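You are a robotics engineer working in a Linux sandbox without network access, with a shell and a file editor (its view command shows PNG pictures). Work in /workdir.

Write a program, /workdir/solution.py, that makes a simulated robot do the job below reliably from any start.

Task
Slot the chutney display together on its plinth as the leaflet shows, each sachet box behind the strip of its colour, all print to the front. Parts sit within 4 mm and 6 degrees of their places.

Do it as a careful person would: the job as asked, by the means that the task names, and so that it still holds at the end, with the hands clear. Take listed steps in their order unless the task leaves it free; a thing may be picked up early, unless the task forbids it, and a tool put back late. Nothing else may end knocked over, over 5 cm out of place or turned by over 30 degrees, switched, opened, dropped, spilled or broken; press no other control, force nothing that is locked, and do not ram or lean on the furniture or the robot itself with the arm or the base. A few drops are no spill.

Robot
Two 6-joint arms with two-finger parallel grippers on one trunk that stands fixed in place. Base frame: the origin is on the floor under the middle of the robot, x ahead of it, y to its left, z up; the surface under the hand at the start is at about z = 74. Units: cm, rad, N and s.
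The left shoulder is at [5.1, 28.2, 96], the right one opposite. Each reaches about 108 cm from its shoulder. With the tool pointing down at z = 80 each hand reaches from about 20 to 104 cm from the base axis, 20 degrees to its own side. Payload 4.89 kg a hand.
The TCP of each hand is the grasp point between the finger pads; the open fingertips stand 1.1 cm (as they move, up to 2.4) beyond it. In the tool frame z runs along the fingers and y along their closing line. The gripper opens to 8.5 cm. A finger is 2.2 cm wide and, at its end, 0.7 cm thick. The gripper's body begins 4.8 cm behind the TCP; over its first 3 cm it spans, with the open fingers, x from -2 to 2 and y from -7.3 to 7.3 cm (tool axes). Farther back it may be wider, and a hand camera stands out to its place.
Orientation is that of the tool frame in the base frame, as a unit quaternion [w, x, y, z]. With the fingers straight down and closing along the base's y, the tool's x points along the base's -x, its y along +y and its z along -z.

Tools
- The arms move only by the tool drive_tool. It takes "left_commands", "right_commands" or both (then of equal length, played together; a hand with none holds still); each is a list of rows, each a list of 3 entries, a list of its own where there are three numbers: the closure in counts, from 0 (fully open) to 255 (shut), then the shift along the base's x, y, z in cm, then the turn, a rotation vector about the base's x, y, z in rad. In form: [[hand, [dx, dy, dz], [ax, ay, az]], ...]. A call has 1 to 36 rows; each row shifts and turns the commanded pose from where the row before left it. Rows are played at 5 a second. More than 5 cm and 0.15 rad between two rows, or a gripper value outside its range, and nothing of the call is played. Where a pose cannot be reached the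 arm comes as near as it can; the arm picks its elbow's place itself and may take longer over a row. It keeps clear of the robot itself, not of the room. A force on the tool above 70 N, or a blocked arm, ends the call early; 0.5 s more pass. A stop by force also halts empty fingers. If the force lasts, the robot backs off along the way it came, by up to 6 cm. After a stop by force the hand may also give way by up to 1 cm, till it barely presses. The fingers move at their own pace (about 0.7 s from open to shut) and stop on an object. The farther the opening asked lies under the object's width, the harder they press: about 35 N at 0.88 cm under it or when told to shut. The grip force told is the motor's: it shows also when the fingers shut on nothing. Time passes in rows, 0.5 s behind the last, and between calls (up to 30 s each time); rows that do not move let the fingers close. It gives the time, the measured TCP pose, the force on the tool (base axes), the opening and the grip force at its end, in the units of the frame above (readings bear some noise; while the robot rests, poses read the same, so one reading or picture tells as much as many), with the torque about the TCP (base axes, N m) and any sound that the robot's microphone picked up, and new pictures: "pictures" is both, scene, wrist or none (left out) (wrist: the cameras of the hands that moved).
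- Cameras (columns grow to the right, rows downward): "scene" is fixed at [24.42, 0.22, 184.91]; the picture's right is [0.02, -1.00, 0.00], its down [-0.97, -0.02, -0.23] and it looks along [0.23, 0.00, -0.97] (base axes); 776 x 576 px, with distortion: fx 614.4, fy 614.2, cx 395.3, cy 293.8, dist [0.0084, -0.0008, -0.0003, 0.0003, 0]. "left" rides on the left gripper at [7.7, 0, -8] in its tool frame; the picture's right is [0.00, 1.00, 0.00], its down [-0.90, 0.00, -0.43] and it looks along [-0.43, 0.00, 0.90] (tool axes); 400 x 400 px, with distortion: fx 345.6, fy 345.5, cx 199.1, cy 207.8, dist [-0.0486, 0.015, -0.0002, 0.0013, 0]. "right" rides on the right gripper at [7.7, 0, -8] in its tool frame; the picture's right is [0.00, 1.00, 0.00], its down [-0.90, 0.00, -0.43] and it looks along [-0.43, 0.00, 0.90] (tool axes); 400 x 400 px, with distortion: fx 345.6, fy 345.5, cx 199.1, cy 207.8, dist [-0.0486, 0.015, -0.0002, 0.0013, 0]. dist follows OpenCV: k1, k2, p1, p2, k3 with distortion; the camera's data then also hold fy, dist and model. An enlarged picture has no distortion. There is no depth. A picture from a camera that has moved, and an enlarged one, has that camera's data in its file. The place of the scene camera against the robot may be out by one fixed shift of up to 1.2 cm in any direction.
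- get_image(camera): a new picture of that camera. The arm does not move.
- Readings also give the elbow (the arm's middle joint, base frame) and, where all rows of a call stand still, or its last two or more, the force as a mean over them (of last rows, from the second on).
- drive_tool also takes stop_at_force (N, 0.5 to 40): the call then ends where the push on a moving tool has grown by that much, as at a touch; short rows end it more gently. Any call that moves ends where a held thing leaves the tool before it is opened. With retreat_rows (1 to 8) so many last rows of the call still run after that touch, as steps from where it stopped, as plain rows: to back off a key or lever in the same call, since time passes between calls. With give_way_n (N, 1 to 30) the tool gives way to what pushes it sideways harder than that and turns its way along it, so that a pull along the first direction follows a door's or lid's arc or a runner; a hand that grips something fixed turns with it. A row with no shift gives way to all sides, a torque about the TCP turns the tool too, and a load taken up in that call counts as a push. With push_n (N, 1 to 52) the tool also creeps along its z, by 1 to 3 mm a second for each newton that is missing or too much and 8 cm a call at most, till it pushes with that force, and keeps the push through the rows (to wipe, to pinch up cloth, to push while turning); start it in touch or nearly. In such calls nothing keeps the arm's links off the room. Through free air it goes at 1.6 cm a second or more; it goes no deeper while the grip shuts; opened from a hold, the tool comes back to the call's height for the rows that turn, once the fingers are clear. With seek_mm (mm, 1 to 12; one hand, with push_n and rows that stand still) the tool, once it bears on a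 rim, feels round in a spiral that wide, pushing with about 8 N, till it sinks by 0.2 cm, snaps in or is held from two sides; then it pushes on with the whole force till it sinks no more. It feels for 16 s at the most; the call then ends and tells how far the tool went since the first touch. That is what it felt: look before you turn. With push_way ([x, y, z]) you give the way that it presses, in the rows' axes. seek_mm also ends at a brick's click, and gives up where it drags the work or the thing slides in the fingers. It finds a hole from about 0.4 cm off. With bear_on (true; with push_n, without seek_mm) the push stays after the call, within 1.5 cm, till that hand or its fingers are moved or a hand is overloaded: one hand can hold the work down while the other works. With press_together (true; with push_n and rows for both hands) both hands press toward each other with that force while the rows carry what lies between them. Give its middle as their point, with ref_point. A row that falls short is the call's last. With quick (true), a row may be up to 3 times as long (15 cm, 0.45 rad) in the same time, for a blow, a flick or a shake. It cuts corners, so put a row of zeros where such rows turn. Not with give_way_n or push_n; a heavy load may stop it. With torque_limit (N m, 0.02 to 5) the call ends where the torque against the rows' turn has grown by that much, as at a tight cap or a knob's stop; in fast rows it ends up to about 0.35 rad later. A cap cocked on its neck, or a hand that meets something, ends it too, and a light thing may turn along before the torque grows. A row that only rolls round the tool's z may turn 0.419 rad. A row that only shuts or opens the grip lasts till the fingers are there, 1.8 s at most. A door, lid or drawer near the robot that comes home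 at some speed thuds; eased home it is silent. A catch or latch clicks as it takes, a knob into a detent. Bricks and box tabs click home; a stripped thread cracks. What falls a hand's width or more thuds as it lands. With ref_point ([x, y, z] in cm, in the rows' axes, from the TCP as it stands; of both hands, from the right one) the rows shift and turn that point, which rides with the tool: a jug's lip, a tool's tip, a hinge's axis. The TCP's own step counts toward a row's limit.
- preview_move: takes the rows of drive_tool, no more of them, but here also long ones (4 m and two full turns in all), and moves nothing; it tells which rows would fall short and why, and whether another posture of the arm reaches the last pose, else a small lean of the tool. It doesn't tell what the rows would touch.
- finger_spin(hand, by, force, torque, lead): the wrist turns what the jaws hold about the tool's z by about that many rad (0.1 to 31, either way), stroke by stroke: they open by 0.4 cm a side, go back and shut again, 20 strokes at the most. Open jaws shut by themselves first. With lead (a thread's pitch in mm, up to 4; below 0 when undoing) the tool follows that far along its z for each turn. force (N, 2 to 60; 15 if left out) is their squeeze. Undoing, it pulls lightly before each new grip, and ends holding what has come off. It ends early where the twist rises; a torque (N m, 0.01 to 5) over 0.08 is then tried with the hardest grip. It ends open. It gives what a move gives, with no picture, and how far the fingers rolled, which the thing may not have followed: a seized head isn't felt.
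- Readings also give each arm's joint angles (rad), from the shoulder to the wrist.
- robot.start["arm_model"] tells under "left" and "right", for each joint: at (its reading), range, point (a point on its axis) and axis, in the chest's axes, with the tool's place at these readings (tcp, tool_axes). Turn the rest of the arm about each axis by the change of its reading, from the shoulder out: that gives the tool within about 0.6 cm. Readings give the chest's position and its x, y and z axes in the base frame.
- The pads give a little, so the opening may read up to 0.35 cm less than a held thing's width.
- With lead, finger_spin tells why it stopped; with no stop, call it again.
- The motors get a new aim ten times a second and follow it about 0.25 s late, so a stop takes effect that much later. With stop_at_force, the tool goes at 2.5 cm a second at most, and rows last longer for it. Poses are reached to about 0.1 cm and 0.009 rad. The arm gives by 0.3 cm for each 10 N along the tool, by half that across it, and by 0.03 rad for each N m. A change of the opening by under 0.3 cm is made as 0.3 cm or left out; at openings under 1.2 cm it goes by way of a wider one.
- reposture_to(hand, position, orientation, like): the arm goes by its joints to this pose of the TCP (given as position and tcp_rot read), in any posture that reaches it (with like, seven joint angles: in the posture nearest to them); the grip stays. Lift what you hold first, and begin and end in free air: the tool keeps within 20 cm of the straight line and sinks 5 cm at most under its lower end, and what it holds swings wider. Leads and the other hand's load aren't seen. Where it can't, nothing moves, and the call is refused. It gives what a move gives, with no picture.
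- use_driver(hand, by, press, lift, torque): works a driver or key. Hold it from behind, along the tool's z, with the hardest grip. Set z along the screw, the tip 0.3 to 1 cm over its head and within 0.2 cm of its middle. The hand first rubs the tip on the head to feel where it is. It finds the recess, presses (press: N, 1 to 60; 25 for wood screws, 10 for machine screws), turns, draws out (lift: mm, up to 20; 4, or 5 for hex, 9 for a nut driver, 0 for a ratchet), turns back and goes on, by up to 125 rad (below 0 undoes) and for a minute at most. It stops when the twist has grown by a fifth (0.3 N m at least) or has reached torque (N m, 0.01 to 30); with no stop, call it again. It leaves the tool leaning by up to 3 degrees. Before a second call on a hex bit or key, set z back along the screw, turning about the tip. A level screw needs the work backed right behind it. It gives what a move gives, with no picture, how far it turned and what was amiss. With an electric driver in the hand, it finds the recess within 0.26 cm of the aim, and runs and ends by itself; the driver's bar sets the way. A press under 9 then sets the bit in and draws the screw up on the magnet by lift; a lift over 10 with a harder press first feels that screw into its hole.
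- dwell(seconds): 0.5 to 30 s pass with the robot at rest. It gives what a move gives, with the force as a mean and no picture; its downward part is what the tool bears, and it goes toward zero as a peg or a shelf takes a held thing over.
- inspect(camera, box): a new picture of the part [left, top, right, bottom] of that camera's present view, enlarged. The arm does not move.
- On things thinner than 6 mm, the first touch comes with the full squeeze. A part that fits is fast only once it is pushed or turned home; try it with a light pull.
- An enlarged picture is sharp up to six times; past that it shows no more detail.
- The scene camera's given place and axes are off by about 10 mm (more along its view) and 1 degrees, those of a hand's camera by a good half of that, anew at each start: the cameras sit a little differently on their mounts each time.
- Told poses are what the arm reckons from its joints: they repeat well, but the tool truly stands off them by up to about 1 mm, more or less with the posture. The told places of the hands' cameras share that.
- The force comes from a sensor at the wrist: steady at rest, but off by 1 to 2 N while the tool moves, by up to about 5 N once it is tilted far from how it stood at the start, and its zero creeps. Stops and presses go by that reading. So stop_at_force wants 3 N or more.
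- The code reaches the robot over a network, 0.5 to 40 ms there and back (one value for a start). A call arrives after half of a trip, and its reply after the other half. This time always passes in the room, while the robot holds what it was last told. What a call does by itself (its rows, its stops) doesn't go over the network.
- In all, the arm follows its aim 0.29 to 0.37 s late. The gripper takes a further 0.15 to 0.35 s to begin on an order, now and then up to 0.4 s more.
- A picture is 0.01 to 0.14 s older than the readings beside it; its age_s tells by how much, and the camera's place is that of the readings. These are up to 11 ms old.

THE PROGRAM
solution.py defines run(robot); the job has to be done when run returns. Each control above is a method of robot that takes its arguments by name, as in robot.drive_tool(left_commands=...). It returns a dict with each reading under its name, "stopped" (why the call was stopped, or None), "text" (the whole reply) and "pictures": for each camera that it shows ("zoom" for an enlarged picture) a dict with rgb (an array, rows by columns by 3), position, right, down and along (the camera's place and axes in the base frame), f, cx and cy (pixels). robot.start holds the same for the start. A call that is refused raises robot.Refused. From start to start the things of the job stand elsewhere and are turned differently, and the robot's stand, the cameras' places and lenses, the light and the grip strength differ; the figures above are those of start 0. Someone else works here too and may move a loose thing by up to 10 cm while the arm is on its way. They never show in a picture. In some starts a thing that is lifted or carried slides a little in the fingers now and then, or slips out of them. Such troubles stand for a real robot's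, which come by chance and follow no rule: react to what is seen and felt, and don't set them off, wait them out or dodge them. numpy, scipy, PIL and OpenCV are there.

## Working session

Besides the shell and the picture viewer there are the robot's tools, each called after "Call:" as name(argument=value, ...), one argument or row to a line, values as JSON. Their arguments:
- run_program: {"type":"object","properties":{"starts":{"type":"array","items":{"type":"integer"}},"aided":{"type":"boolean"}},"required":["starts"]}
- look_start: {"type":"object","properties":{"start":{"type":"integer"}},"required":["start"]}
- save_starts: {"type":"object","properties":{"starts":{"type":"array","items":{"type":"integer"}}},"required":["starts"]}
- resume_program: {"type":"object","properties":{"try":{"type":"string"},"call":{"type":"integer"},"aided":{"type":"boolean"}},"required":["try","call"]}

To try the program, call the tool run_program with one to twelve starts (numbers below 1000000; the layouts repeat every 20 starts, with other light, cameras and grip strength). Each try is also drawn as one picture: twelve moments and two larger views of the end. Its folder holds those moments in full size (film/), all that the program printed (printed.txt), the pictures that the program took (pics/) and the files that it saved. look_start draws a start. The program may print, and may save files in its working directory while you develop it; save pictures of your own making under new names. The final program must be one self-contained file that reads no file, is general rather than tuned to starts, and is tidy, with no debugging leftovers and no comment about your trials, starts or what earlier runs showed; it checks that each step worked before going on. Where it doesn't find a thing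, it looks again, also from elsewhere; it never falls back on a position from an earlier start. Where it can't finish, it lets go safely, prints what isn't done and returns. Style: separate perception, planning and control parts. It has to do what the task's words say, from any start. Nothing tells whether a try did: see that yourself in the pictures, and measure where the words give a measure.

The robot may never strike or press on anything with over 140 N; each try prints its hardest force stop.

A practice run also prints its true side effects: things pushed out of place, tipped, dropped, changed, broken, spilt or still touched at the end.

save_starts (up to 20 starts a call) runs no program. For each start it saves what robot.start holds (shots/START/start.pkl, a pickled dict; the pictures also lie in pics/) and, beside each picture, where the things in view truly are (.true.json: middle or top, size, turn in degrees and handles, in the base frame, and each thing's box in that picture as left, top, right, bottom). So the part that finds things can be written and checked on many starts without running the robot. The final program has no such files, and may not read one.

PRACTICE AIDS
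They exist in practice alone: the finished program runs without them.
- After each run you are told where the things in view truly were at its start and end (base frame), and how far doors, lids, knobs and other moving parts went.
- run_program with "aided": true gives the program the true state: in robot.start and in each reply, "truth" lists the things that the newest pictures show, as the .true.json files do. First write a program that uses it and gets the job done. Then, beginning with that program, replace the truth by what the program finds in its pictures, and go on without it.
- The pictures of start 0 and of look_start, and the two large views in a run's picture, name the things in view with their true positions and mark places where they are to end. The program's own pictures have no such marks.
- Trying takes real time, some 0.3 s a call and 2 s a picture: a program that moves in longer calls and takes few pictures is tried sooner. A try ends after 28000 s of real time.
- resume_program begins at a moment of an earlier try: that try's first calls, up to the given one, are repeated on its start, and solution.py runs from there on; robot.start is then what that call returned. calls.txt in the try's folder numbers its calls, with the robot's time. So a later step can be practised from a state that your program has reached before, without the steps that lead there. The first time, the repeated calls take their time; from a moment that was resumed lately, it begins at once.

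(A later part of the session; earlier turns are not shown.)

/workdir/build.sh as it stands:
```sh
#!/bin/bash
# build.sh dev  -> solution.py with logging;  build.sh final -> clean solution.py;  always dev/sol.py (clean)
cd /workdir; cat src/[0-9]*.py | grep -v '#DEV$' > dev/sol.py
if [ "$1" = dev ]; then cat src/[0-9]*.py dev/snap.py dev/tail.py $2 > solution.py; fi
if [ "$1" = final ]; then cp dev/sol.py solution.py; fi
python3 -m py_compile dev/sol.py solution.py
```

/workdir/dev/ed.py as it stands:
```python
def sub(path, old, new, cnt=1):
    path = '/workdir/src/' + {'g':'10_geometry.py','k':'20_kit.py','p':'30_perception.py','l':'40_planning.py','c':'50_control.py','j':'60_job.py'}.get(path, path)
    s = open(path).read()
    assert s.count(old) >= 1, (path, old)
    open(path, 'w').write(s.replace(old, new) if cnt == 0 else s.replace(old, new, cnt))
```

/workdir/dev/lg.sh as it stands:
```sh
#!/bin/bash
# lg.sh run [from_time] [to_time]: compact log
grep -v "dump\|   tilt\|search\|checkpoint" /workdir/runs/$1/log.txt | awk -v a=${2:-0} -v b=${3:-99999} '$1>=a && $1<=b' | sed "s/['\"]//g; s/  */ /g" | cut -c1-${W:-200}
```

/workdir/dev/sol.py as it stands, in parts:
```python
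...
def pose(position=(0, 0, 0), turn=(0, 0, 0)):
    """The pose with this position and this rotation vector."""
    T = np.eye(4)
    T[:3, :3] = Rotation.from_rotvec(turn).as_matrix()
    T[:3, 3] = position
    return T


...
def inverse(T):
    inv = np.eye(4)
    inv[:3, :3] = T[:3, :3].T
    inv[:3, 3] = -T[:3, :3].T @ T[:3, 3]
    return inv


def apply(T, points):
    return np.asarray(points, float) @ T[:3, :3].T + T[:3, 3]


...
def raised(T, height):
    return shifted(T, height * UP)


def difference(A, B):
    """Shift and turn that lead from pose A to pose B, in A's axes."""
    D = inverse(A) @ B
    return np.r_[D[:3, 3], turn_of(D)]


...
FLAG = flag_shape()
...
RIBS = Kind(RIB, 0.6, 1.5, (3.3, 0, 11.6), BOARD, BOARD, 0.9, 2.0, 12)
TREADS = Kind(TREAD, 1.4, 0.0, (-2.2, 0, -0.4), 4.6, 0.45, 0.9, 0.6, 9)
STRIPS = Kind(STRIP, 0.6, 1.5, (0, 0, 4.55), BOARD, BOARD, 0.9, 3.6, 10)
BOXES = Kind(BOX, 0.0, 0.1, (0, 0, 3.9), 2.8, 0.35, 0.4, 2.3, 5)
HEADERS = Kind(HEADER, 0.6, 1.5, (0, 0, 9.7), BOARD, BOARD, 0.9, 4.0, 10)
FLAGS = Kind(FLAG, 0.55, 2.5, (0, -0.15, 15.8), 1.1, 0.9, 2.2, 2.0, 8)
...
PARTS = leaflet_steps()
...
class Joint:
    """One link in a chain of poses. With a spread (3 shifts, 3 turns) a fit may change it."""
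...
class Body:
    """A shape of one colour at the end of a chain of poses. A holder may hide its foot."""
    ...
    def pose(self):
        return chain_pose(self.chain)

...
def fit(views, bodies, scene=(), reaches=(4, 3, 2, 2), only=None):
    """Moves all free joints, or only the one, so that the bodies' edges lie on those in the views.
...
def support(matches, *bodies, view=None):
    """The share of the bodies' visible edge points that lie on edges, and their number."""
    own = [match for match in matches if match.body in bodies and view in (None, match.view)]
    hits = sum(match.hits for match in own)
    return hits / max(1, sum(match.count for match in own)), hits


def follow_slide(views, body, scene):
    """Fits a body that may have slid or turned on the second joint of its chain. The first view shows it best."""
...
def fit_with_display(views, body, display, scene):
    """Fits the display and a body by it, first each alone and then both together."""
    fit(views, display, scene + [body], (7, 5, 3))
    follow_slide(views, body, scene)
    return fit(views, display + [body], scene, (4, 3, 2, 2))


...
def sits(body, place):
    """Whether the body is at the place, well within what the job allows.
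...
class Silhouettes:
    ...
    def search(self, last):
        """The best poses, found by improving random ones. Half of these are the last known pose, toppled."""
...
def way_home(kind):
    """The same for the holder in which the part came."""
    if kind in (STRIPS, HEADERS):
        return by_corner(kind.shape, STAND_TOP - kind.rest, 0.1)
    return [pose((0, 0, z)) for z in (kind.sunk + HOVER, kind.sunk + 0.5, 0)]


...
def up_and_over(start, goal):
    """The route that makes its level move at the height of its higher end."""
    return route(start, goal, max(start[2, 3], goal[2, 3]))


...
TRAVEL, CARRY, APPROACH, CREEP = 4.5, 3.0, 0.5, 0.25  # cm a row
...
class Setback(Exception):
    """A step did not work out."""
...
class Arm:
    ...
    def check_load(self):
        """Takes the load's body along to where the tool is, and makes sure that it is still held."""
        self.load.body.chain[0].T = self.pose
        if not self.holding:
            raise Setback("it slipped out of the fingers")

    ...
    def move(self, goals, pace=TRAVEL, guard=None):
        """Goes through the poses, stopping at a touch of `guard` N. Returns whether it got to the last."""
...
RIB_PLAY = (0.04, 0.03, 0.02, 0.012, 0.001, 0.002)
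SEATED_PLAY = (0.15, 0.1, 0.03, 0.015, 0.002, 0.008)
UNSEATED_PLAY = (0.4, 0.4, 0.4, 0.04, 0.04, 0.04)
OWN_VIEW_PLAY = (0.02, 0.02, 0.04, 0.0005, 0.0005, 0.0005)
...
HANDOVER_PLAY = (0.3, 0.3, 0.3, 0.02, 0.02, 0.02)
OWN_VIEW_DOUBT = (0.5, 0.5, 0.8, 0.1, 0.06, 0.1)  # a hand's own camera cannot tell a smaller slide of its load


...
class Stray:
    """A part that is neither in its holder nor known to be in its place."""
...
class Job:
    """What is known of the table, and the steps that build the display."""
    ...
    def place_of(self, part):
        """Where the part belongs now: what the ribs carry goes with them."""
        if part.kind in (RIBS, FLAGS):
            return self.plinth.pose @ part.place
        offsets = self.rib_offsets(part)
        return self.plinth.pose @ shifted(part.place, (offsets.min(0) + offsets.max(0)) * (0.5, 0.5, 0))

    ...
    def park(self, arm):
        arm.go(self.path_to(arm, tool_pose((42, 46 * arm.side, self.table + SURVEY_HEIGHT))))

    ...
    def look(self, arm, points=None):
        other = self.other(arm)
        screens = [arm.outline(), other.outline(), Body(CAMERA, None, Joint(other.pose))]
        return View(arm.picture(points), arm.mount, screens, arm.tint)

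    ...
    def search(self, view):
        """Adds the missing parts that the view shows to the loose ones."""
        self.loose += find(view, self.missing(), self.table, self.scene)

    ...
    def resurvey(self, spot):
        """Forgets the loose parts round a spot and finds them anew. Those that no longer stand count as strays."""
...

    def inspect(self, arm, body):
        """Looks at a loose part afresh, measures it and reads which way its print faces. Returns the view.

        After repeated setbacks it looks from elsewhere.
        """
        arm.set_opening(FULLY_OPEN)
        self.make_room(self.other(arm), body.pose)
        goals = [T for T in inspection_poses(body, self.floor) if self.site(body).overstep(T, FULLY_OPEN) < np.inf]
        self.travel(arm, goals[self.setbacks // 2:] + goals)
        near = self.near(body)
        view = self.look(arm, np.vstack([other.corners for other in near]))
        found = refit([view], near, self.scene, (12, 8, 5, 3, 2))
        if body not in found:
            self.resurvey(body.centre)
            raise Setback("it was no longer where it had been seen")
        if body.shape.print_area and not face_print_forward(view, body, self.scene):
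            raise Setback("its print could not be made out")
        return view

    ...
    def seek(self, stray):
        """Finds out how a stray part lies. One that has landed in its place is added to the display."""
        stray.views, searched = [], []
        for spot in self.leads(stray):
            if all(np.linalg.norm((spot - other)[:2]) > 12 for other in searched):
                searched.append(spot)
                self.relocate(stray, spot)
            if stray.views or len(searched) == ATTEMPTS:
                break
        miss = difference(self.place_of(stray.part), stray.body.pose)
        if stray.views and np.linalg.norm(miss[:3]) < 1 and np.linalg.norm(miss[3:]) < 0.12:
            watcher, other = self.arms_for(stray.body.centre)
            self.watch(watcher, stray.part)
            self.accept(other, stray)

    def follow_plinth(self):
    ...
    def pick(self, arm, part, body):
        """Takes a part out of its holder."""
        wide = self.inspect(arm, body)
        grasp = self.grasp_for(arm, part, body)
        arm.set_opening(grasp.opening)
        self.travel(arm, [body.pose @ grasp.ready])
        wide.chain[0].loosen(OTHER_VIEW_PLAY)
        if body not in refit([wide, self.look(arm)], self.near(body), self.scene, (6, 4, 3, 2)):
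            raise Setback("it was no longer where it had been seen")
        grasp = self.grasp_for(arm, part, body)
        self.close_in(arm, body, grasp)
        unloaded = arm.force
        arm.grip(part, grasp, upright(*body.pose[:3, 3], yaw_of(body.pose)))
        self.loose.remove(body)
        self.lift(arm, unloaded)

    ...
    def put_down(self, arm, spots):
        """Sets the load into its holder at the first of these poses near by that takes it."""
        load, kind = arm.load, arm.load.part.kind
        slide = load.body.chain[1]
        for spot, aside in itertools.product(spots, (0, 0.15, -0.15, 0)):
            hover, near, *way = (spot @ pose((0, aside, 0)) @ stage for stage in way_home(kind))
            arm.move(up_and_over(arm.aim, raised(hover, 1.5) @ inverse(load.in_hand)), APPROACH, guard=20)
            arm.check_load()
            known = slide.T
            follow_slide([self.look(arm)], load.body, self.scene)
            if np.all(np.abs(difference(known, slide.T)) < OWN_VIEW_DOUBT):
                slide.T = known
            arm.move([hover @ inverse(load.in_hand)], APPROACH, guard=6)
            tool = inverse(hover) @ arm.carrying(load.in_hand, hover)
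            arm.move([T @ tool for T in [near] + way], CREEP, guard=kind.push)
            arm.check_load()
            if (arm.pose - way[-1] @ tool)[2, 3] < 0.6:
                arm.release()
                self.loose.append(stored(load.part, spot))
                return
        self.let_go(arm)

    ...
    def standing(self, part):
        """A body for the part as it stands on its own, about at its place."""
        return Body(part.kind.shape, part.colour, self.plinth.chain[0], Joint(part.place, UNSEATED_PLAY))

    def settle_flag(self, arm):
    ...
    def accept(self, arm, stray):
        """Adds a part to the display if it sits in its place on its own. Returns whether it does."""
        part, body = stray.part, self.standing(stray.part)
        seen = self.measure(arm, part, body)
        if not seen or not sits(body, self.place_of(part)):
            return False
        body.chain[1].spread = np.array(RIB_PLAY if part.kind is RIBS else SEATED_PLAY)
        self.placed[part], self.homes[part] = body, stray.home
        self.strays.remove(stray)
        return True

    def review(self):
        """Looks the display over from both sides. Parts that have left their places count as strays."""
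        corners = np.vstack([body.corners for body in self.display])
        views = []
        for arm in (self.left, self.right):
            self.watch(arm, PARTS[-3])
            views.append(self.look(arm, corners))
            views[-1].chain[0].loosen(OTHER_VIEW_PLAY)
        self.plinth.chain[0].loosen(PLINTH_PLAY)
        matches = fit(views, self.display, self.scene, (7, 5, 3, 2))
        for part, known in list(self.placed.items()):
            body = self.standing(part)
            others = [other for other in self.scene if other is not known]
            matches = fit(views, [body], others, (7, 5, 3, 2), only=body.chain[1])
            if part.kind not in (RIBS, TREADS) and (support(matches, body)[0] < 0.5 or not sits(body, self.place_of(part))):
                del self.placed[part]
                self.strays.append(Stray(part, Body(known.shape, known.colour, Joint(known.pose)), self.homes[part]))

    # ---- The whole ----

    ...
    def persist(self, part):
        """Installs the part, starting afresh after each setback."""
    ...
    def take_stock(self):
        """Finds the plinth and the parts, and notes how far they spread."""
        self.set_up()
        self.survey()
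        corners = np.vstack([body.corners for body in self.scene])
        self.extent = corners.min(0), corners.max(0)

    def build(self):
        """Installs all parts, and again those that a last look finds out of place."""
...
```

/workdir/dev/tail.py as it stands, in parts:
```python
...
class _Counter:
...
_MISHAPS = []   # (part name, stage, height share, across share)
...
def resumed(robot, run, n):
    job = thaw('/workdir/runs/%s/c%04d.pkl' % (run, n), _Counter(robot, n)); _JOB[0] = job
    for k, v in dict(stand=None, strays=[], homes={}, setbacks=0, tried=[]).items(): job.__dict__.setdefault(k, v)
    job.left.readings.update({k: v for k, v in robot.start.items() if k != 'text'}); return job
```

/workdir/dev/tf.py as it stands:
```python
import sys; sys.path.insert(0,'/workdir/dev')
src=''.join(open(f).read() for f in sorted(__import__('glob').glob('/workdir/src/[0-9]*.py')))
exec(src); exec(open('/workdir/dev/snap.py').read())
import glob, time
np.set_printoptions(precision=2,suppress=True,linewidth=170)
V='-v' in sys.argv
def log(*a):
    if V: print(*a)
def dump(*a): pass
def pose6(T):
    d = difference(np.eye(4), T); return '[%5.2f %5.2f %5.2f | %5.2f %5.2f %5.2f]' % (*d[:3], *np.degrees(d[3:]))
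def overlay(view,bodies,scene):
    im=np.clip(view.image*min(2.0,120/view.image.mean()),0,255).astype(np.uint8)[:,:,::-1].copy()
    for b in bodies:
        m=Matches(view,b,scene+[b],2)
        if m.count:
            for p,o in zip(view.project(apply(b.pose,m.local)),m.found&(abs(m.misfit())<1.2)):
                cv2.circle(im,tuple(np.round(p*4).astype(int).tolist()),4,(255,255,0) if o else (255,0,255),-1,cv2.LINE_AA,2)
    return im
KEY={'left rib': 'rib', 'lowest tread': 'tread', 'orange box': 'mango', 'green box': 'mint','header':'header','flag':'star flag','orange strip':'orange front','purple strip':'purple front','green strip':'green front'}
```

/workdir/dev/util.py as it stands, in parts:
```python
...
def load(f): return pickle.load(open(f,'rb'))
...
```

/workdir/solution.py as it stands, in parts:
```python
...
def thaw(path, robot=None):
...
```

View /workdir/runs/029_start16/d090.jpg

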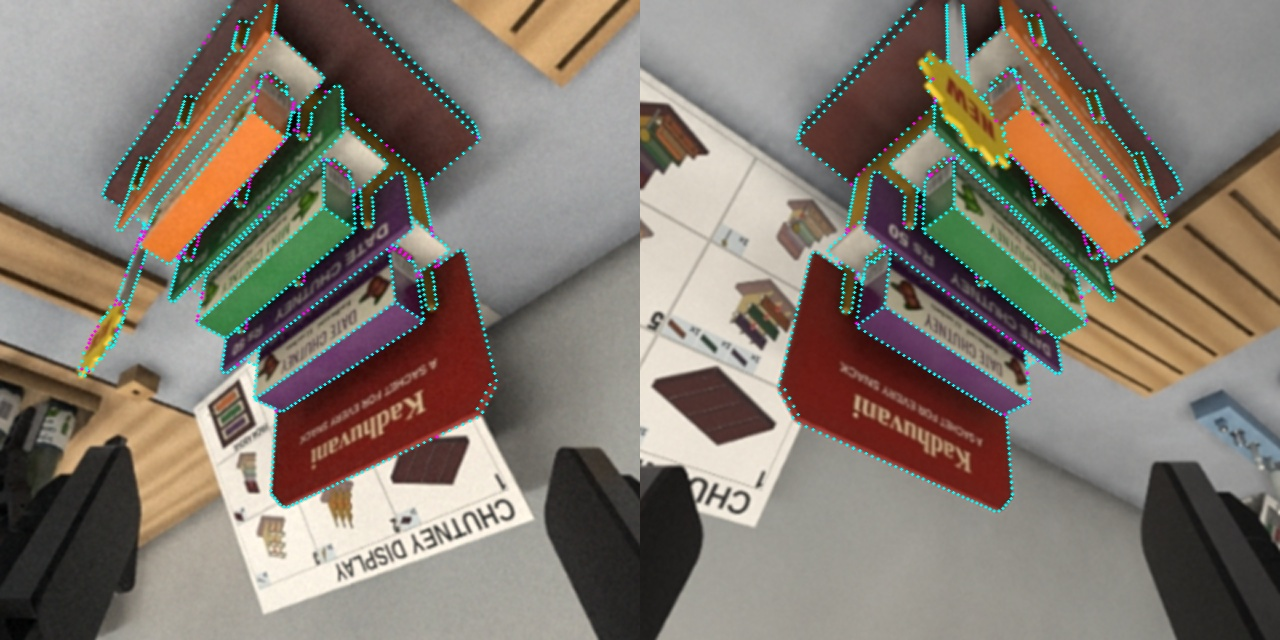

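```bash
cd /workdir && for s in 16 19; do grep -B4 " free " runs/029_start$s/log.txt | grep "dump\|free\|hypoth\|ERR" | cut -c1-150; done; cat > dev/tfl.py <<'E'
exec(open('/workdir/dev/tf.py').read())
import re
for run in sys.argv[1:]:
    if run=='-v': continue
    L=open(f'/workdir/runs/{run}/log.txt').read().split('\n'); n=None
    for l in L:
        m=re.search(r'dump (\d+) measure',l)
        if m: n=int(m.group(1))
        if ' free ' in l or 'PLACED flag' in l:
            for play in (UNSEATED_PLAY,(0.05,0.05,0.03,0.03,0.03,0.04)):
                views,body,display,scene,truth=thaw(f'/workdir/runs/{run}/m{n:03d}.pkl')
                body.chain[1].spread=np.array(play)
                ms=fit_with_display(views,body,display,scene)
                print(run,n,pose6(inverse(body.chain[1].prior)@body.chain[1].T),['%.2f/%d'%support(ms,body,view=v) for v in views])
            t=[t for k in truth for t in truth[k] if 'star flag' in t['name']]
            print('    truth tilt',t and t[-1]['tilt'], t and apply(inverse(display[0].pose@PARTS[-1].place),t[-1]['centre'])-FLAG.centre)
E
python3 dev/tfl.py 029_start16 029_start19
```

```text
  852    hypotheses [0.58 0.56 0.66 0.36 0.18 0.41]
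  852    dump 85 measure
  852    display 0.91 cover 0.80 ERR rel [ 0.85  0.74 -0.53] yaw -7.9 tilt 3 plinth [-0.05 -0.14 -0.07] print None
  852 free True [ 0.67  0.78 -0.48 |  0.58  3.57 -7.92]
  869    hypotheses [0.79 0.51 0.79 0.37 0.44 0.33]
  869    dump 88 measure
  869    display 0.93 cover 0.97 ERR rel [-0.16 -0.03 -0.16] yaw 0.8 tilt 3 plinth [-0.04 -0.13 -0.08] print (0.07796257796257797, np.True_)
  869 free True [-0.07 -0.10 -0.12 |  0.39  1.84  0.84]
  811    hypotheses [0.55 0.47 0.73 0.51 0.42 0.33]
  811    dump 75 measure
  811    display 0.92 cover 0.82 ERR rel [ 1.52  0.23 -0.64] yaw 0.2 tilt 1 plinth [ 0.07 -0.03 -0.06] print (0.3161094224924012, np.True_)
  811 free True [ 1.47  0.89 -0.58 |  2.62  0.17  0.21]
  830    hypotheses [0.44 0.84 0.73 0.58 0.65 0.31]
  830    dump 79 measure
  830    display 0.89 cover 0.76 ERR rel [-0.02  0.04  0.08] yaw 0.1 tilt 3 plinth [ 0.04 -0.03 -0.05] print (0.06221408966148216, np.True_)
  830 free True [ 0.12  0.08  0.13 |  2.54 -0.56  0.11]
  851    dump 83 measure
  851    display 0.89 cover 0.66 ERR rel [-0.05 -0.04  0.09] yaw -1.3 tilt 0 plinth [ 0.06 -0.05 -0.05] print (0.0, np.True_)
  851 free False [ 0.00  0.00  0.00 |  0.00  0.00  0.00]
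029_start16 85 [ 0.67  0.78 -0.48 |  0.58  3.57 -7.92] ['0.85/52', '0.63/49']
029_start16 85 [ 0.03 -0.01  0.05 |  0.56  2.20 -0.72] ['0.95/54', '0.99/91']
    truth tilt 3 [ 0.31 -0.08  0.09]
029_start16 88 [-0.07 -0.10 -0.12 |  0.39  1.84  0.84] ['0.97/63', '0.72/53']
029_start16 88 [ 0.01  0.02  0.02 |  1.61  0.61 -0.21] ['0.95/63', '0.85/61']
    truth tilt 2 [ 0.01 -0.21  0.1 ]
029_start16 89 [ 0.06  0.03  0.10 |  1.64  0.14 -0.09] ['0.99/85', '0.99/92']
029_start16 89 [ 0.01  0.02  0.03 |  1.63  0.23 -0.09] ['1.00/86', '0.99/91']
    truth tilt 2 [-0.09 -0.24  0.12]
029_start19 75 [ 1.47  0.89 -0.58 |  2.62  0.17  0.21] ['0.91/58', '0.65/64']
029_start19 75 [ 0.02  0.06  0.02 |  2.69 -0.05 -0.08] ['0.87/54', '0.94/93']
    truth tilt 3 [-0.01 -0.5   0.07]
029_start19 79 [ 0.12  0.08  0.13 |  2.54 -0.56  0.11] ['0.65/42', '0.97/86']
029_start19 79 [ 0.01  0.06  0.01 |  2.52 -0.66 -0.23] ['0.69/45', '0.97/83']
    truth tilt 2 [-0.01 -0.48  0.08]
029_start19 83 [ 0.17  0.00  0.13 |  0.36 -0.75 -0.27] ['0.75/55', '0.99/104']
029_start19 83 [ 0.02  0.01  0.04 |  0.39 -0.45 -0.25] ['0.75/55', '0.99/103']
    truth tilt 0 [-0.08 -0.07  0.07]
029_start19 84 [ 0.20  0.01  0.04 |  0.41 -0.88  0.06] ['0.75/60', '0.95/83']
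029_start19 84 [ 0.01  0.01  0.01 |  0.42 -0.33  0.07] ['0.77/60', '0.95/81']
    truth tilt 0 [-0.07 -0.08  0.09]
```

```bash
cd /workdir && cat > /tmp/e1.py <<'E'
import sys; sys.path.insert(0,'/workdir/dev')
from ed import sub
sub('j','''UNSEATED_PLAY = (0.4''','''FLAG_PLAY = (0.05, 0.05, 0.03, 0.03, 0.03, 0.04)
UNSEATED_PLAY = (0.4''')
sub('j','''OWN_VIEW_DOUBT = (0.5, 0.5, 0.8, 0.1, 0.06, 0.1)  # a hand's own camera cannot tell a smaller slide of its load
''','')
sub('j','''        return Body(part.kind.shape, part.colour, self.plinth.chain[0], Joint(part.place, UNSEATED_PLAY))
''','''        play = FLAG_PLAY if part.kind is FLAGS else UNSEATED_PLAY
        return Body(part.kind.shape, part.colour, self.plinth.chain[0], Joint(part.place, play))
''')
sub('j','''np.array(RIB_PLAY if part.kind is RIBS else SEATED_PLAY)''','''np.array({RIBS: RIB_PLAY, FLAGS: FLAG_PLAY}.get(part.kind, SEATED_PLAY))''')
sub('j','''            self.accept(other, stray)
''','''            views, stray.views = stray.views, []
            if not self.accept(other, stray):
                stray.views = views
''')
sub('j','''        for part, known in list(self.placed.items()):
            body = self.standing(part)
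            others = [other for other in self.scene if other is not known]
            matches = fit(views, [body], others, (7, 5, 3, 2), only=body.chain[1])
            log("   review", part.name, "%.2f/%d" % support(matches, body), pose6(inverse(self.place_of(part)) @ body.pose), sits(body, self.place_of(part)))  #DEV
            if part.kind not in (RIBS, TREADS) and (support(matches, body)[0] < 0.5 or not sits(body, self.place_of(part))):
                del self.placed[part]
                self.strays.append(Stray(part, Body(known.shape, known.colour, Joint(known.pose)), self.homes[part]))
''','''        for part, body in list(self.placed.items()):
            log("   review", part.name, "%.2f/%d" % support(matches, body), pose6(inverse(self.place_of(part)) @ body.pose), sits(body, self.place_of(part)))  #DEV
            in_place = support(matches, body)[0] > 0.5 and sits(body, self.place_of(part))
            if part.kind not in (RIBS, TREADS) and not in_place:
                del self.placed[part]
                self.strays.append(Stray(part, Body(body.shape, body.colour, Joint(body.pose)), self.homes[part]))
''')
sub('j','''        slide = load.body.chain[1]
        for spot, aside in itertools.product(spots, (0, 0.15, -0.15, 0)):
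            hover, near, *way = (spot @ pose((0, aside, 0)) @ stage for stage in way_home(kind))
            arm.move(up_and_over(arm.aim, raised(hover, 1.5) @ inverse(load.in_hand)), APPROACH, guard=20)
            arm.check_load()
            known = slide.T
            follow_slide([self.look(arm)], load.body, self.scene)
            log("   slide", pose6(slide.T))  #DEV
            if np.all(np.abs(difference(known, slide.T)) < OWN_VIEW_DOUBT):
                slide.T = known
            arm.move([hover @ inverse(load.in_hand)], APPROACH, guard=6)
''','''        for spot, aside in itertools.product(spots, (0, 0.15, -0.15)):
            hover, near, *way = (spot @ pose((0, aside, 0)) @ stage for stage in way_home(kind))
            arm.move(up_and_over(arm.aim, hover @ inverse(load.in_hand)), APPROACH, guard=20)
            arm.check_load()
''')
sub('j','''    def inspect(self, arm, body):
''','''    def mislaid(self, part, body):
        """The setback for a loose body that is not as it was seen. After an earlier setback it counts as a stray."""
        if self.setbacks:
            self.loose.remove(body)
            self.strays.append(Stray(part, body, body.pose))
        self.resurvey(body.centre)
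        return Setback("it was no longer where it had been seen")

    def inspect(self, arm, part, body):
''')
sub('j','''            self.resurvey(body.centre)
            raise Setback("it was no longer where it had been seen")
        if body.shape.print_area''','''            raise self.mislaid(part, body)
        if body.shape.print_area''')
sub('j','''        wide = self.inspect(arm, body)
''','''        wide = self.inspect(arm, part, body)
''')
sub('j','''(6, 4, 3, 2)):
            raise Setback("it was no longer where it had been seen")
''','''(6, 4, 3, 2)):
            raise self.mislaid(part, body)
''')
E
python3 /tmp/e1.py; grep -n "checkpoint" runs/029_start17/log.txt | head -30 | cut -c1-70
```

```text
41:   93    checkpoint 75 left rib
75:  142    checkpoint 104 middle rib
109:  191    checkpoint 134 right rib
143:  240    checkpoint 164 lowest tread
177:  286    checkpoint 193 middle tread
212:  333    checkpoint 223 top tread
248:  380    checkpoint 253 orange strip
283:  428    checkpoint 282 green strip
338:  510    checkpoint 331 purple strip
374:  556    checkpoint 361 orange box
409:  601    checkpoint 390 green box
445:  648    checkpoint 420 purple box
482:  692    checkpoint 450 header
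494:  707    checkpoint 461 setback
496:  711    checkpoint 462 header
507:  723    checkpoint 471 setback
509:  726    checkpoint 472 header
520:  738    checkpoint 481 setback
522:  742    checkpoint 482 header
533:  754    checkpoint 491 setback
535:  758    checkpoint 492 header
546:  772    checkpoint 501 setback
548:  775    checkpoint 502 header
559:  790    checkpoint 511 setback
```

```bash
cd /workdir && cat > dev/rs.sh <<'E'
#!/bin/bash
# rs.sh RUN N "mishaps" [last part name]
cat > /tmp/exp.py <<X
def experiment(robot):
    job = resumed(robot, '$1', $2); _MISHAPS.extend([$3])
    try:
        if '$4':
            for part in PARTS:
                job.persist(part)
                if part.name == '$4': break
        else: job.build()
        print('done')
    except Setback as s: print('Stopped', s)
    for arm in (job.left, job.right): job.park(arm)
X
/workdir/build.sh dev /tmp/exp.py
E
chmod +x dev/rs.sh; dev/rs.sh 029_start17 450 ""
```

```text
(no output)
```

Call:
resume_program(
  try="029_start17",
  call=450,
  aided=true,
)

```text
start 17: the program ran to its end; ended at 949 s after 191 calls; force stops 0; side effects: none; picture: runs/030_start17/film.png
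truly, at the start (base frame, cm): display plinth middle [57.5, 0.0, 75.2], turned -90.0 degrees; stepped rib middle [63.6, 27.7, 84.0], turned -90.0 degrees; stepped rib middle [68.6, 27.7, 84.0], turned -90.0 degrees; stepped rib middle [73.6, 27.7, 84.0], turned -90.0 degrees; display tread middle [40.3, -28.2, 75.6], turned -91.0 degrees; orange front strip middle [48.6, 27.7, 77.6], turned -90.0 degrees; mango sachet box middle [67.3, -24.3, 76.8], turned -93.0 degrees; display tread middle [48.5, -28.4, 75.6], turned -91.0 degrees; green front strip middle [53.6, 27.7, 77.6], turned -90.0 degrees; mint sachet box middle [42.3, -0.1, 76.8], turned -90.0 degrees; display tread middle [56.8, -28.6, 75.6], turned -91.0 degrees; purple front strip middle [43.6, 27.7, 77.6], turned -90.0 degrees; date sachet box middle [72.2, -26.8, 76.8], turned -89.0 degrees; red header board middle [58.6, 27.7, 81.1], turned -90.0 degrees; star flag middle [63.7, -39.8, 85.2], turned -88.0 degrees; flag foot middle [64.3, -39.8, 75.5], turned -88.0 degrees
truly, at the end (base frame, cm): display plinth middle [57.5, 0.0, 75.2], turned -90.0 degrees; stepped rib middle [57.5, 7.5, 83.9], turned 0.0 degrees; stepped rib middle [57.5, 0.0, 83.9], turned 0.0 degrees; stepped rib middle [57.5, -7.5, 83.9], turned 0.0 degrees; display tread middle [51.2, 0.0, 80.6], turned -90.0 degrees; orange front strip middle [48.6, 0.0, 79.8], turned -90.0 degrees; mango sachet box middle [51.1, 0.0, 83.7], turned -90.0 degrees; display tread middle [57.2, -0.1, 85.1], turned 90.0 degrees; green front strip middle [54.6, 0.0, 84.3], turned -90.0 degrees; mint sachet box middle [57.1, -0.1, 88.2], turned -90.0 degrees; display tread middle [63.3, -0.1, 89.6], turned 90.0 degrees; purple front strip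 middle [60.5, 0.0, 88.8], turned -90.0 degrees; date sachet box middle [63.3, -0.1, 92.7], turned -90.0 degrees; red header board middle [66.5, -0.1, 95.9], turned -90.0 degrees; star flag middle [51.2, -12.0, 85.2], turned -90.0 degrees; coriander sauce bottle middle [51.2, -54.2, 84.2], turned -55.0 degrees
756 SETBACK header it was no longer where it had been seen
Stopped parts kept leaving their places
```

```bash
cd /workdir && W=175 dev/lg.sh 030_start17 0 2000 | grep -v "guess\|   display\|   print" | head -110
```

```text
 700 support [0.80/103/0.89]
 700 inspect red [63.73 28.2 80.98] yaw -91.9 tilt 3.5 True 1 1
 700 print (0.2492063492063492, np.True_)
 707 support [0.80/103/0.86, 0.29/18/0.90]
 756 SETBACK header it was no longer where it had been seen
 756 at [(left, array([ 44.1 , 48. , 113.81]), 8.53), (right, array([ 43.97, -52. , 113.84]), 8.47)]
 772 stand [0.41 0.45 0.56 0.45 0.3 0.17 0.08]
 772 silhouettes [275.85 275.37 272.07 268.38 267.41 265.6 ]
 772 LOCATED header red [63.76 27.96 81.67] yaw -90.1 tilt 3.8 ERR rel [0.01 0.05 0.02] yaw 0.0 tilt 4 plinth [ 0.01 -0.02 -0.15]
 792 support 1.00/78 ERR rel [-0.03 0.07 -0.02] yaw 0.1 tilt 4 plinth [ 0.01 -0.02 -0.15]
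 792 grasp red [63.78 28.01 81.63] yaw -90.0 tilt 3.8 opening 2.7 width 0.5 [0. 0. 9.7] True 1 [89.97 3.78 -0.07]
 799 gripped 0.48 38.8 [-0.1 0.9 1.2]
 801 lifted True [ 0.3 1. -1.2] 0.48
 811 support [0.99/139, 0.94/47, 0.82/67, 0.50/5] slip [ 0.04 -0.02 0.06 | 0.04 -0.20 0.03] plinth [ 0.00 -0.05 -0.07 | 0.00 0.00 0.14] view [-0.01 -0.14 -0.05 | 
 811 display 0.82 cover 0.99 ERR rel [0.03 0.06 0.04] yaw 0.0 tilt 0 plinth [-0.04 -0.02 -0.21] print (0.21472937000887313, np.True_)
 811 line up header [-0.03 0.03 -0.00 | 0.20 0.40 0.02] ribs [-0.06 -0.01 0.04]
 820 lowered header 0.11 [-0.8, 0.6, 4.6] [-0.04, -0.04, -0.01]
 820 support [0.97/76, 0.95/42, 0.76/65, 0.63/22] slip [-0.00 -0.01 0.10 | 0.01 -0.09 0.04] plinth [-0.04 0.07 0.03 | 0.02 0.00 -0.03] view [ 0.08 -0.19 -0.05 | -
 820 display 0.87 cover 0.99 ERR rel [-0.06 -0. -0.03] yaw -0.0 tilt 0 plinth [ 0.02 0.01 -0.18] print (0.2246376811594203, np.True_)
 820 seated? [ 0.05 -0.04 0.03 | -0.18 -0.03 -0.03]
 825 support [0.98/96, 1.00/74, 0.80/66, 0.78/35] slip [ 0.00 0.05 -0.06 | 0.19 -0.07 -0.06] plinth [-0.00 0.02 0.05 | 0.02 0.00 -0.04] view [ 0.02 -0.16 0.05 | -
 825 display 0.84 cover 0.99 ERR rel [-0.09 0.04 -0.12] yaw -0.1 tilt 0 plinth [ 0.04 0.01 -0.13] print (0.22936507936507936, np.True_)
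 825 PLACED header True [-0.03 0.04 -0.06 | 0.19 -0.07 -0.06]
 836 support [0.95/93/1.00]
 836 inspect yellow [ 63.82 -39.75 85.1 ] yaw -87.8 tilt 2.9 True 1 1
 836 print (0.5515873015873016, np.True_)
 842 support [0.95/93/1.00, 1.00/85/1.00]
 842 grasp yellow [ 63.7 -39.77 85.08] yaw -87.8 tilt 2.7 opening 3.3 width 1.1 [ 0. -0.15 15.8 ] True 1 [92.21 0.06 -2.66]
 850 gripped 1.09 34.7 [-0.4 -0.2 -0.2]
 852 lifted True [ 1. 0.2 -0.1] 1.09
 866 support [0.90/74, 0.90/103, 0.95/154, 0.73/74] slip [ 0.00 0.01 -0.25 | 0.24 0.24 0.06] plinth [ 0.03 -0.03 0.12 | 0.01 -0.00 0.01] view [-0.02 -0.02 -0.06 | -
 866 display 0.91 cover 0.78 ERR rel [ 0.03 -0.01 0. ] yaw -0.0 tilt 0 plinth [ 0.01 -0.01 -0.01] print None
 866 line up flag [-0.01 0.04 -0.04 | 0.03 -0.36 -0.02] ribs 
 873 right stopped: stopped in row 13 (right hand): the force on the tool changed by as mu [51.52, -11.98, 92.48] [-0.5, -0.4, 0.9] 1.09
 873 lowered flag 0.10 [-0.5, -0.4, 0.9] [0.04, -0.04, 0.0]
 873 support [0.90/60, 0.92/98, 0.93/153, 0.73/71] slip [ 0.03 0.01 -0.28 | 0.07 0.32 -0.13] plinth [ 0.00 -0.02 0.02 | 0.01 -0.00 -0.03] view [-0.03 -0.01 -0.09 | 
 873 display 0.91 cover 0.84 ERR rel [0.01 0.04 0.05] yaw 0.0 tilt 1 plinth [-0.01 -0.02 0.01] print None
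 873 seated? [ 0.05 -0.00 0.10 | -0.56 -0.19 0.04]
 876 stood up [ 0.02 -0.14 0.09 | -0.40 0.62 0.04] [ 0.7 -0.9 3. ] [0.01, -0.26, -0.01]
 882 support [0.89/51, 0.96/93, 0.94/155, 0.75/82] slip [ 0.05 -0.01 0.04 | 0.15 2.11 0.05] plinth [-0.02 -0.01 -0.04 | 0.01 -0.01 -0.01] view [-0.02 -0.06 -0.08 | -
 882 display 0.92 cover 0.84 ERR rel [ 0.04 -0.01 -0.02] yaw 0.1 tilt 3 plinth [-0.02 0.01 -0.03] print None
 882 free True [ 0.05 -0.01 0.04 | 0.15 2.11 0.05]
 886 gripped 1.09 32.7 [-0.2 0.1 0.3]
 886 support [0.90/61, 0.94/99, 0.93/155, 0.75/77] slip [ 0.09 0.01 -0.16 | 0.22 -0.23 -0.12] plinth [ 0.01 0.02 0.01 | 0.01 -0.00 -0.00] view [-0.00 -0.02 -0.10 | -
 886 display 0.91 cover 0.75 ERR rel [0.1 0. 0.06] yaw 0.0 tilt 3 plinth [-0. 0. -0.01] print None
 890 stood up [ 0.08 -0.03 0.14 | -0.19 0.60 0.04] [ 0. -1.3 3.3] [-0.21, -0.09, -0.01]
 896 support [0.97/58, 0.95/97, 0.95/156, 0.73/80] slip [ 0.04 -0.01 0.04 | 0.54 -0.28 0.08] plinth [ 0.02 -0.03 0.03 | 0.01 -0.01 -0.01] view [-0.05 0.00 -0.10 | -
 896 display 0.91 cover 0.80 ERR rel [-0.02 0.02 -0.02] yaw 0.1 tilt 0 plinth [-0.03 -0.02 0.02] print (0.1987673343605547, np.True_)
 896 free True [ 0.04 -0.01 0.04 | 0.54 -0.28 0.08]
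 903 support [0.98/83, 0.94/79, 0.96/158, 0.78/113] slip [ 0.02 -0.02 0.02 | 0.49 -0.12 0.09] plinth [-0.02 0.03 -0.00 | 0.01 -0.01 -0.00] view [-0.02 -0.05 -0.10 | -
 903 display 0.91 cover 0.88 ERR rel [-0.01 0.02 -0.03] yaw 0.1 tilt 0 plinth [0.01 0.01 0.02] print (0.01746031746031746, np.True_)
 903 PLACED flag True [ 0.02 -0.02 0.02 | 0.49 -0.12 0.09]
 910 review left rib 0.81/87 [ 0.03 -0.01 0.00 | -0.05 0.01 -0.01] True
 910 review middle rib 0.77/44 [ 0.05 -0.00 0.00 | 0.06 0.01 0.00] True
 910 review right rib 0.76/70 [ 0.06 -0.00 0.00 | 0.04 0.01 0.02] True
 910 review lowest tread 0.86/36 [ 0.01 -0.02 0.00 | -0.04 0.00 0.06] True
 910 review middle tread 0.90/46 [ 0.02 -0.03 0.01 | 0.30 -0.01 0.22] True
 910 review top tread 0.71/34 [ 0.10 0.01 0.01 | 0.04 0.01 -0.07] True
 910 review orange strip 0.98/197 [-0.03 0.02 -0.01 | 0.21 -0.01 0.00] True
 910 review green strip 0.69/140 [-0.05 0.04 -0.01 | 0.73 0.01 -0.04] True
 910 review purple strip 0.93/141 [-0.02 0.03 0.00 | 0.27 0.01 0.07] True
 910 review orange box 0.90/215 [-0.06 0.28 -0.00 | 4.38 -0.01 -0.23] False
 910 review green box 0.91/256 [ 0.06 -0.02 -0.02 | 0.47 -0.00 -0.15] True
 910 review purple box 0.94/208 [ 0.06 0.05 -0.02 | -0.42 -0.00 -0.32] True
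 910 review header 0.96/193 [ 0.03 0.03 0.01 | 0.25 -0.00 0.06] True
 910 review flag 0.84/147 [-0.01 -0.05 0.01 | 0.47 0.16 -0.06] True
 932 silhouettes [77.7 68.94 66.84 66.56 64.3 64.25]
 932 LOCATED orange box orange [51.2 0.08 83.64] yaw -90.4 tilt 0.1 ERR rel [-0.07 -0.03 -0.01] yaw -0.3 tilt 0 plinth [ 0.12 0. -0.05]
 938 support [0.96/104, 0.00/0, 0.93/174, 1.00/1] slip [-0.11 0.03 -0.12 | -0.18 0.07 -0.27] plinth [-0.01 -0.09 0.09 | 0.00 -0.00 -0.00] view [-0.04 -0.03 0.01 | -
 938 display 0.93 cover 1.00 ERR rel [-0.12 0.14 -0.17] yaw -0.3 tilt 0 plinth [0.03 0.01 0.04] print (0.20238095238095238, np.True_)
 938 PLACED orange box True [-0.15 0.00 -0.12 | -0.18 0.07 -0.27]
 943 review left rib 0.79/84 [ 0.04 -0.01 0.00 | -0.00 0.01 -0.02] True
 943 review middle rib 0.74/42 [ 0.06 0.00 0.00 | 0.11 0.01 -0.01] True
 943 review right rib 0.79/74 [ 0.05 -0.00 0.00 | 0.04 0.01 0.02] True
 943 review lowest tread 0.88/37 [ 0.01 -0.03 0.00 | 0.04 0.00 0.05] True
 943 review middle tread 0.92/47 [ 0.01 -0.03 0.02 | 0.21 -0.01 0.26] True
 943 review top tread 0.60/30 [ 0.08 0.02 0.01 | 0.17 0.01 0.09] True
 943 review orange strip 0.96/195 [-0.03 0.02 -0.00 | 0.27 -0.00 -0.02] True
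 943 review green strip 0.67/137 [-0.05 0.04 -0.01 | 0.66 -0.00 0.02] True
 943 review purple strip 0.95/143 [-0.04 0.03 -0.00 | 0.35 0.01 0.05] True
 943 review green box 0.89/250 [ 0.05 -0.02 -0.02 | 0.49 0.01 -0.14] True
 943 review purple box 0.95/210 [ 0.04 0.04 -0.02 | -0.39 0.00 -0.27] True
 943 review header 0.96/193 [ 0.01 0.02 0.01 | 0.24 -0.01 0.07] True
 943 review flag 0.84/147 [-0.02 -0.02 0.01 | 0.54 0.17 0.06] True
 943 review orange box 0.89/210 [-0.08 0.27 -0.00 | 4.33 0.01 -0.24] False
```

```bash
cd /workdir && cat > /tmp/e2.py <<'E'
import sys; sys.path.insert(0,'/workdir/dev')
from ed import sub
sub('j','''RIB_PLAY = (0.04, 0.03, 0.02, 0.012, 0.001, 0.002)
SEATED_PLAY = (0.15, 0.1, 0.03, 0.015, 0.002, 0.008)
FLAG_PLAY = (0.05, 0.05, 0.03, 0.03, 0.03, 0.04)
''','''SEATED_PLAY = {
    RIBS: (0.04, 0.03, 0.02, 0.012, 0.001, 0.002),
    BOXES: (0.15, 0.1, 0.03, 0.002, 0.002, 0.008),
    FLAGS: (0.05, 0.05, 0.03, 0.03, 0.03, 0.04),
    **dict.fromkeys((TREADS, STRIPS, HEADERS), (0.15, 0.1, 0.03, 0.015, 0.002, 0.008)),
}
''')
sub('j','''play = FLAG_PLAY if''','''play = SEATED_PLAY[FLAGS] if''')
sub('j','''np.array({RIBS: RIB_PLAY, FLAGS: FLAG_PLAY}.get(part.kind, SEATED_PLAY))''','''np.array(SEATED_PLAY[part.kind])''')
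sub('j','''        for _ in range(2):
            for part in PARTS:
                self.persist(part)
            self.review()
            if not self.strays:
                return
        raise Setback("parts kept leaving their places")
''','''        for part in PARTS:
            self.persist(part)
        self.review()
        for part in PARTS:
            self.persist(part)
''')
E
python3 /tmp/e2.py
cat > dev/exp_slips.py <<'E'
def experiment(robot):
    job = Job(_Counter(robot))
    try:
        job.take_stock()
        rng = np.random.default_rng(int(abs(job.plinth.pose[0, 3]) * 1000))
        groups = [PARTS[:3], PARTS[3:6], PARTS[6:9], PARTS[9:12], PARTS[12:13], PARTS[13:]]
        for g in rng.choice(6, 3, replace=False, p=np.array([3, 2, 3, 2, 2, 1.5]) / 13.5):
            part = groups[g][rng.integers(len(groups[g]))]
            u = rng.random()
            _MISHAPS.append((part.name, 'lifted', 0, 0) if u < 0.15 else (part.name, 'carry', round(rng.uniform(0.1, 1), 2), 0) if u < 0.9 else (part.name, 'carry', 1, round(rng.uniform(0.05, 0.5), 2)))
        print(_MISHAPS)
        job.build(); print('built')
    except Setback as s: print('Stopped', s)
    for arm in (job.left, job.right): job.park(arm)
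E
./build.sh dev dev/exp_slips.py
```

```text
(no output)
```

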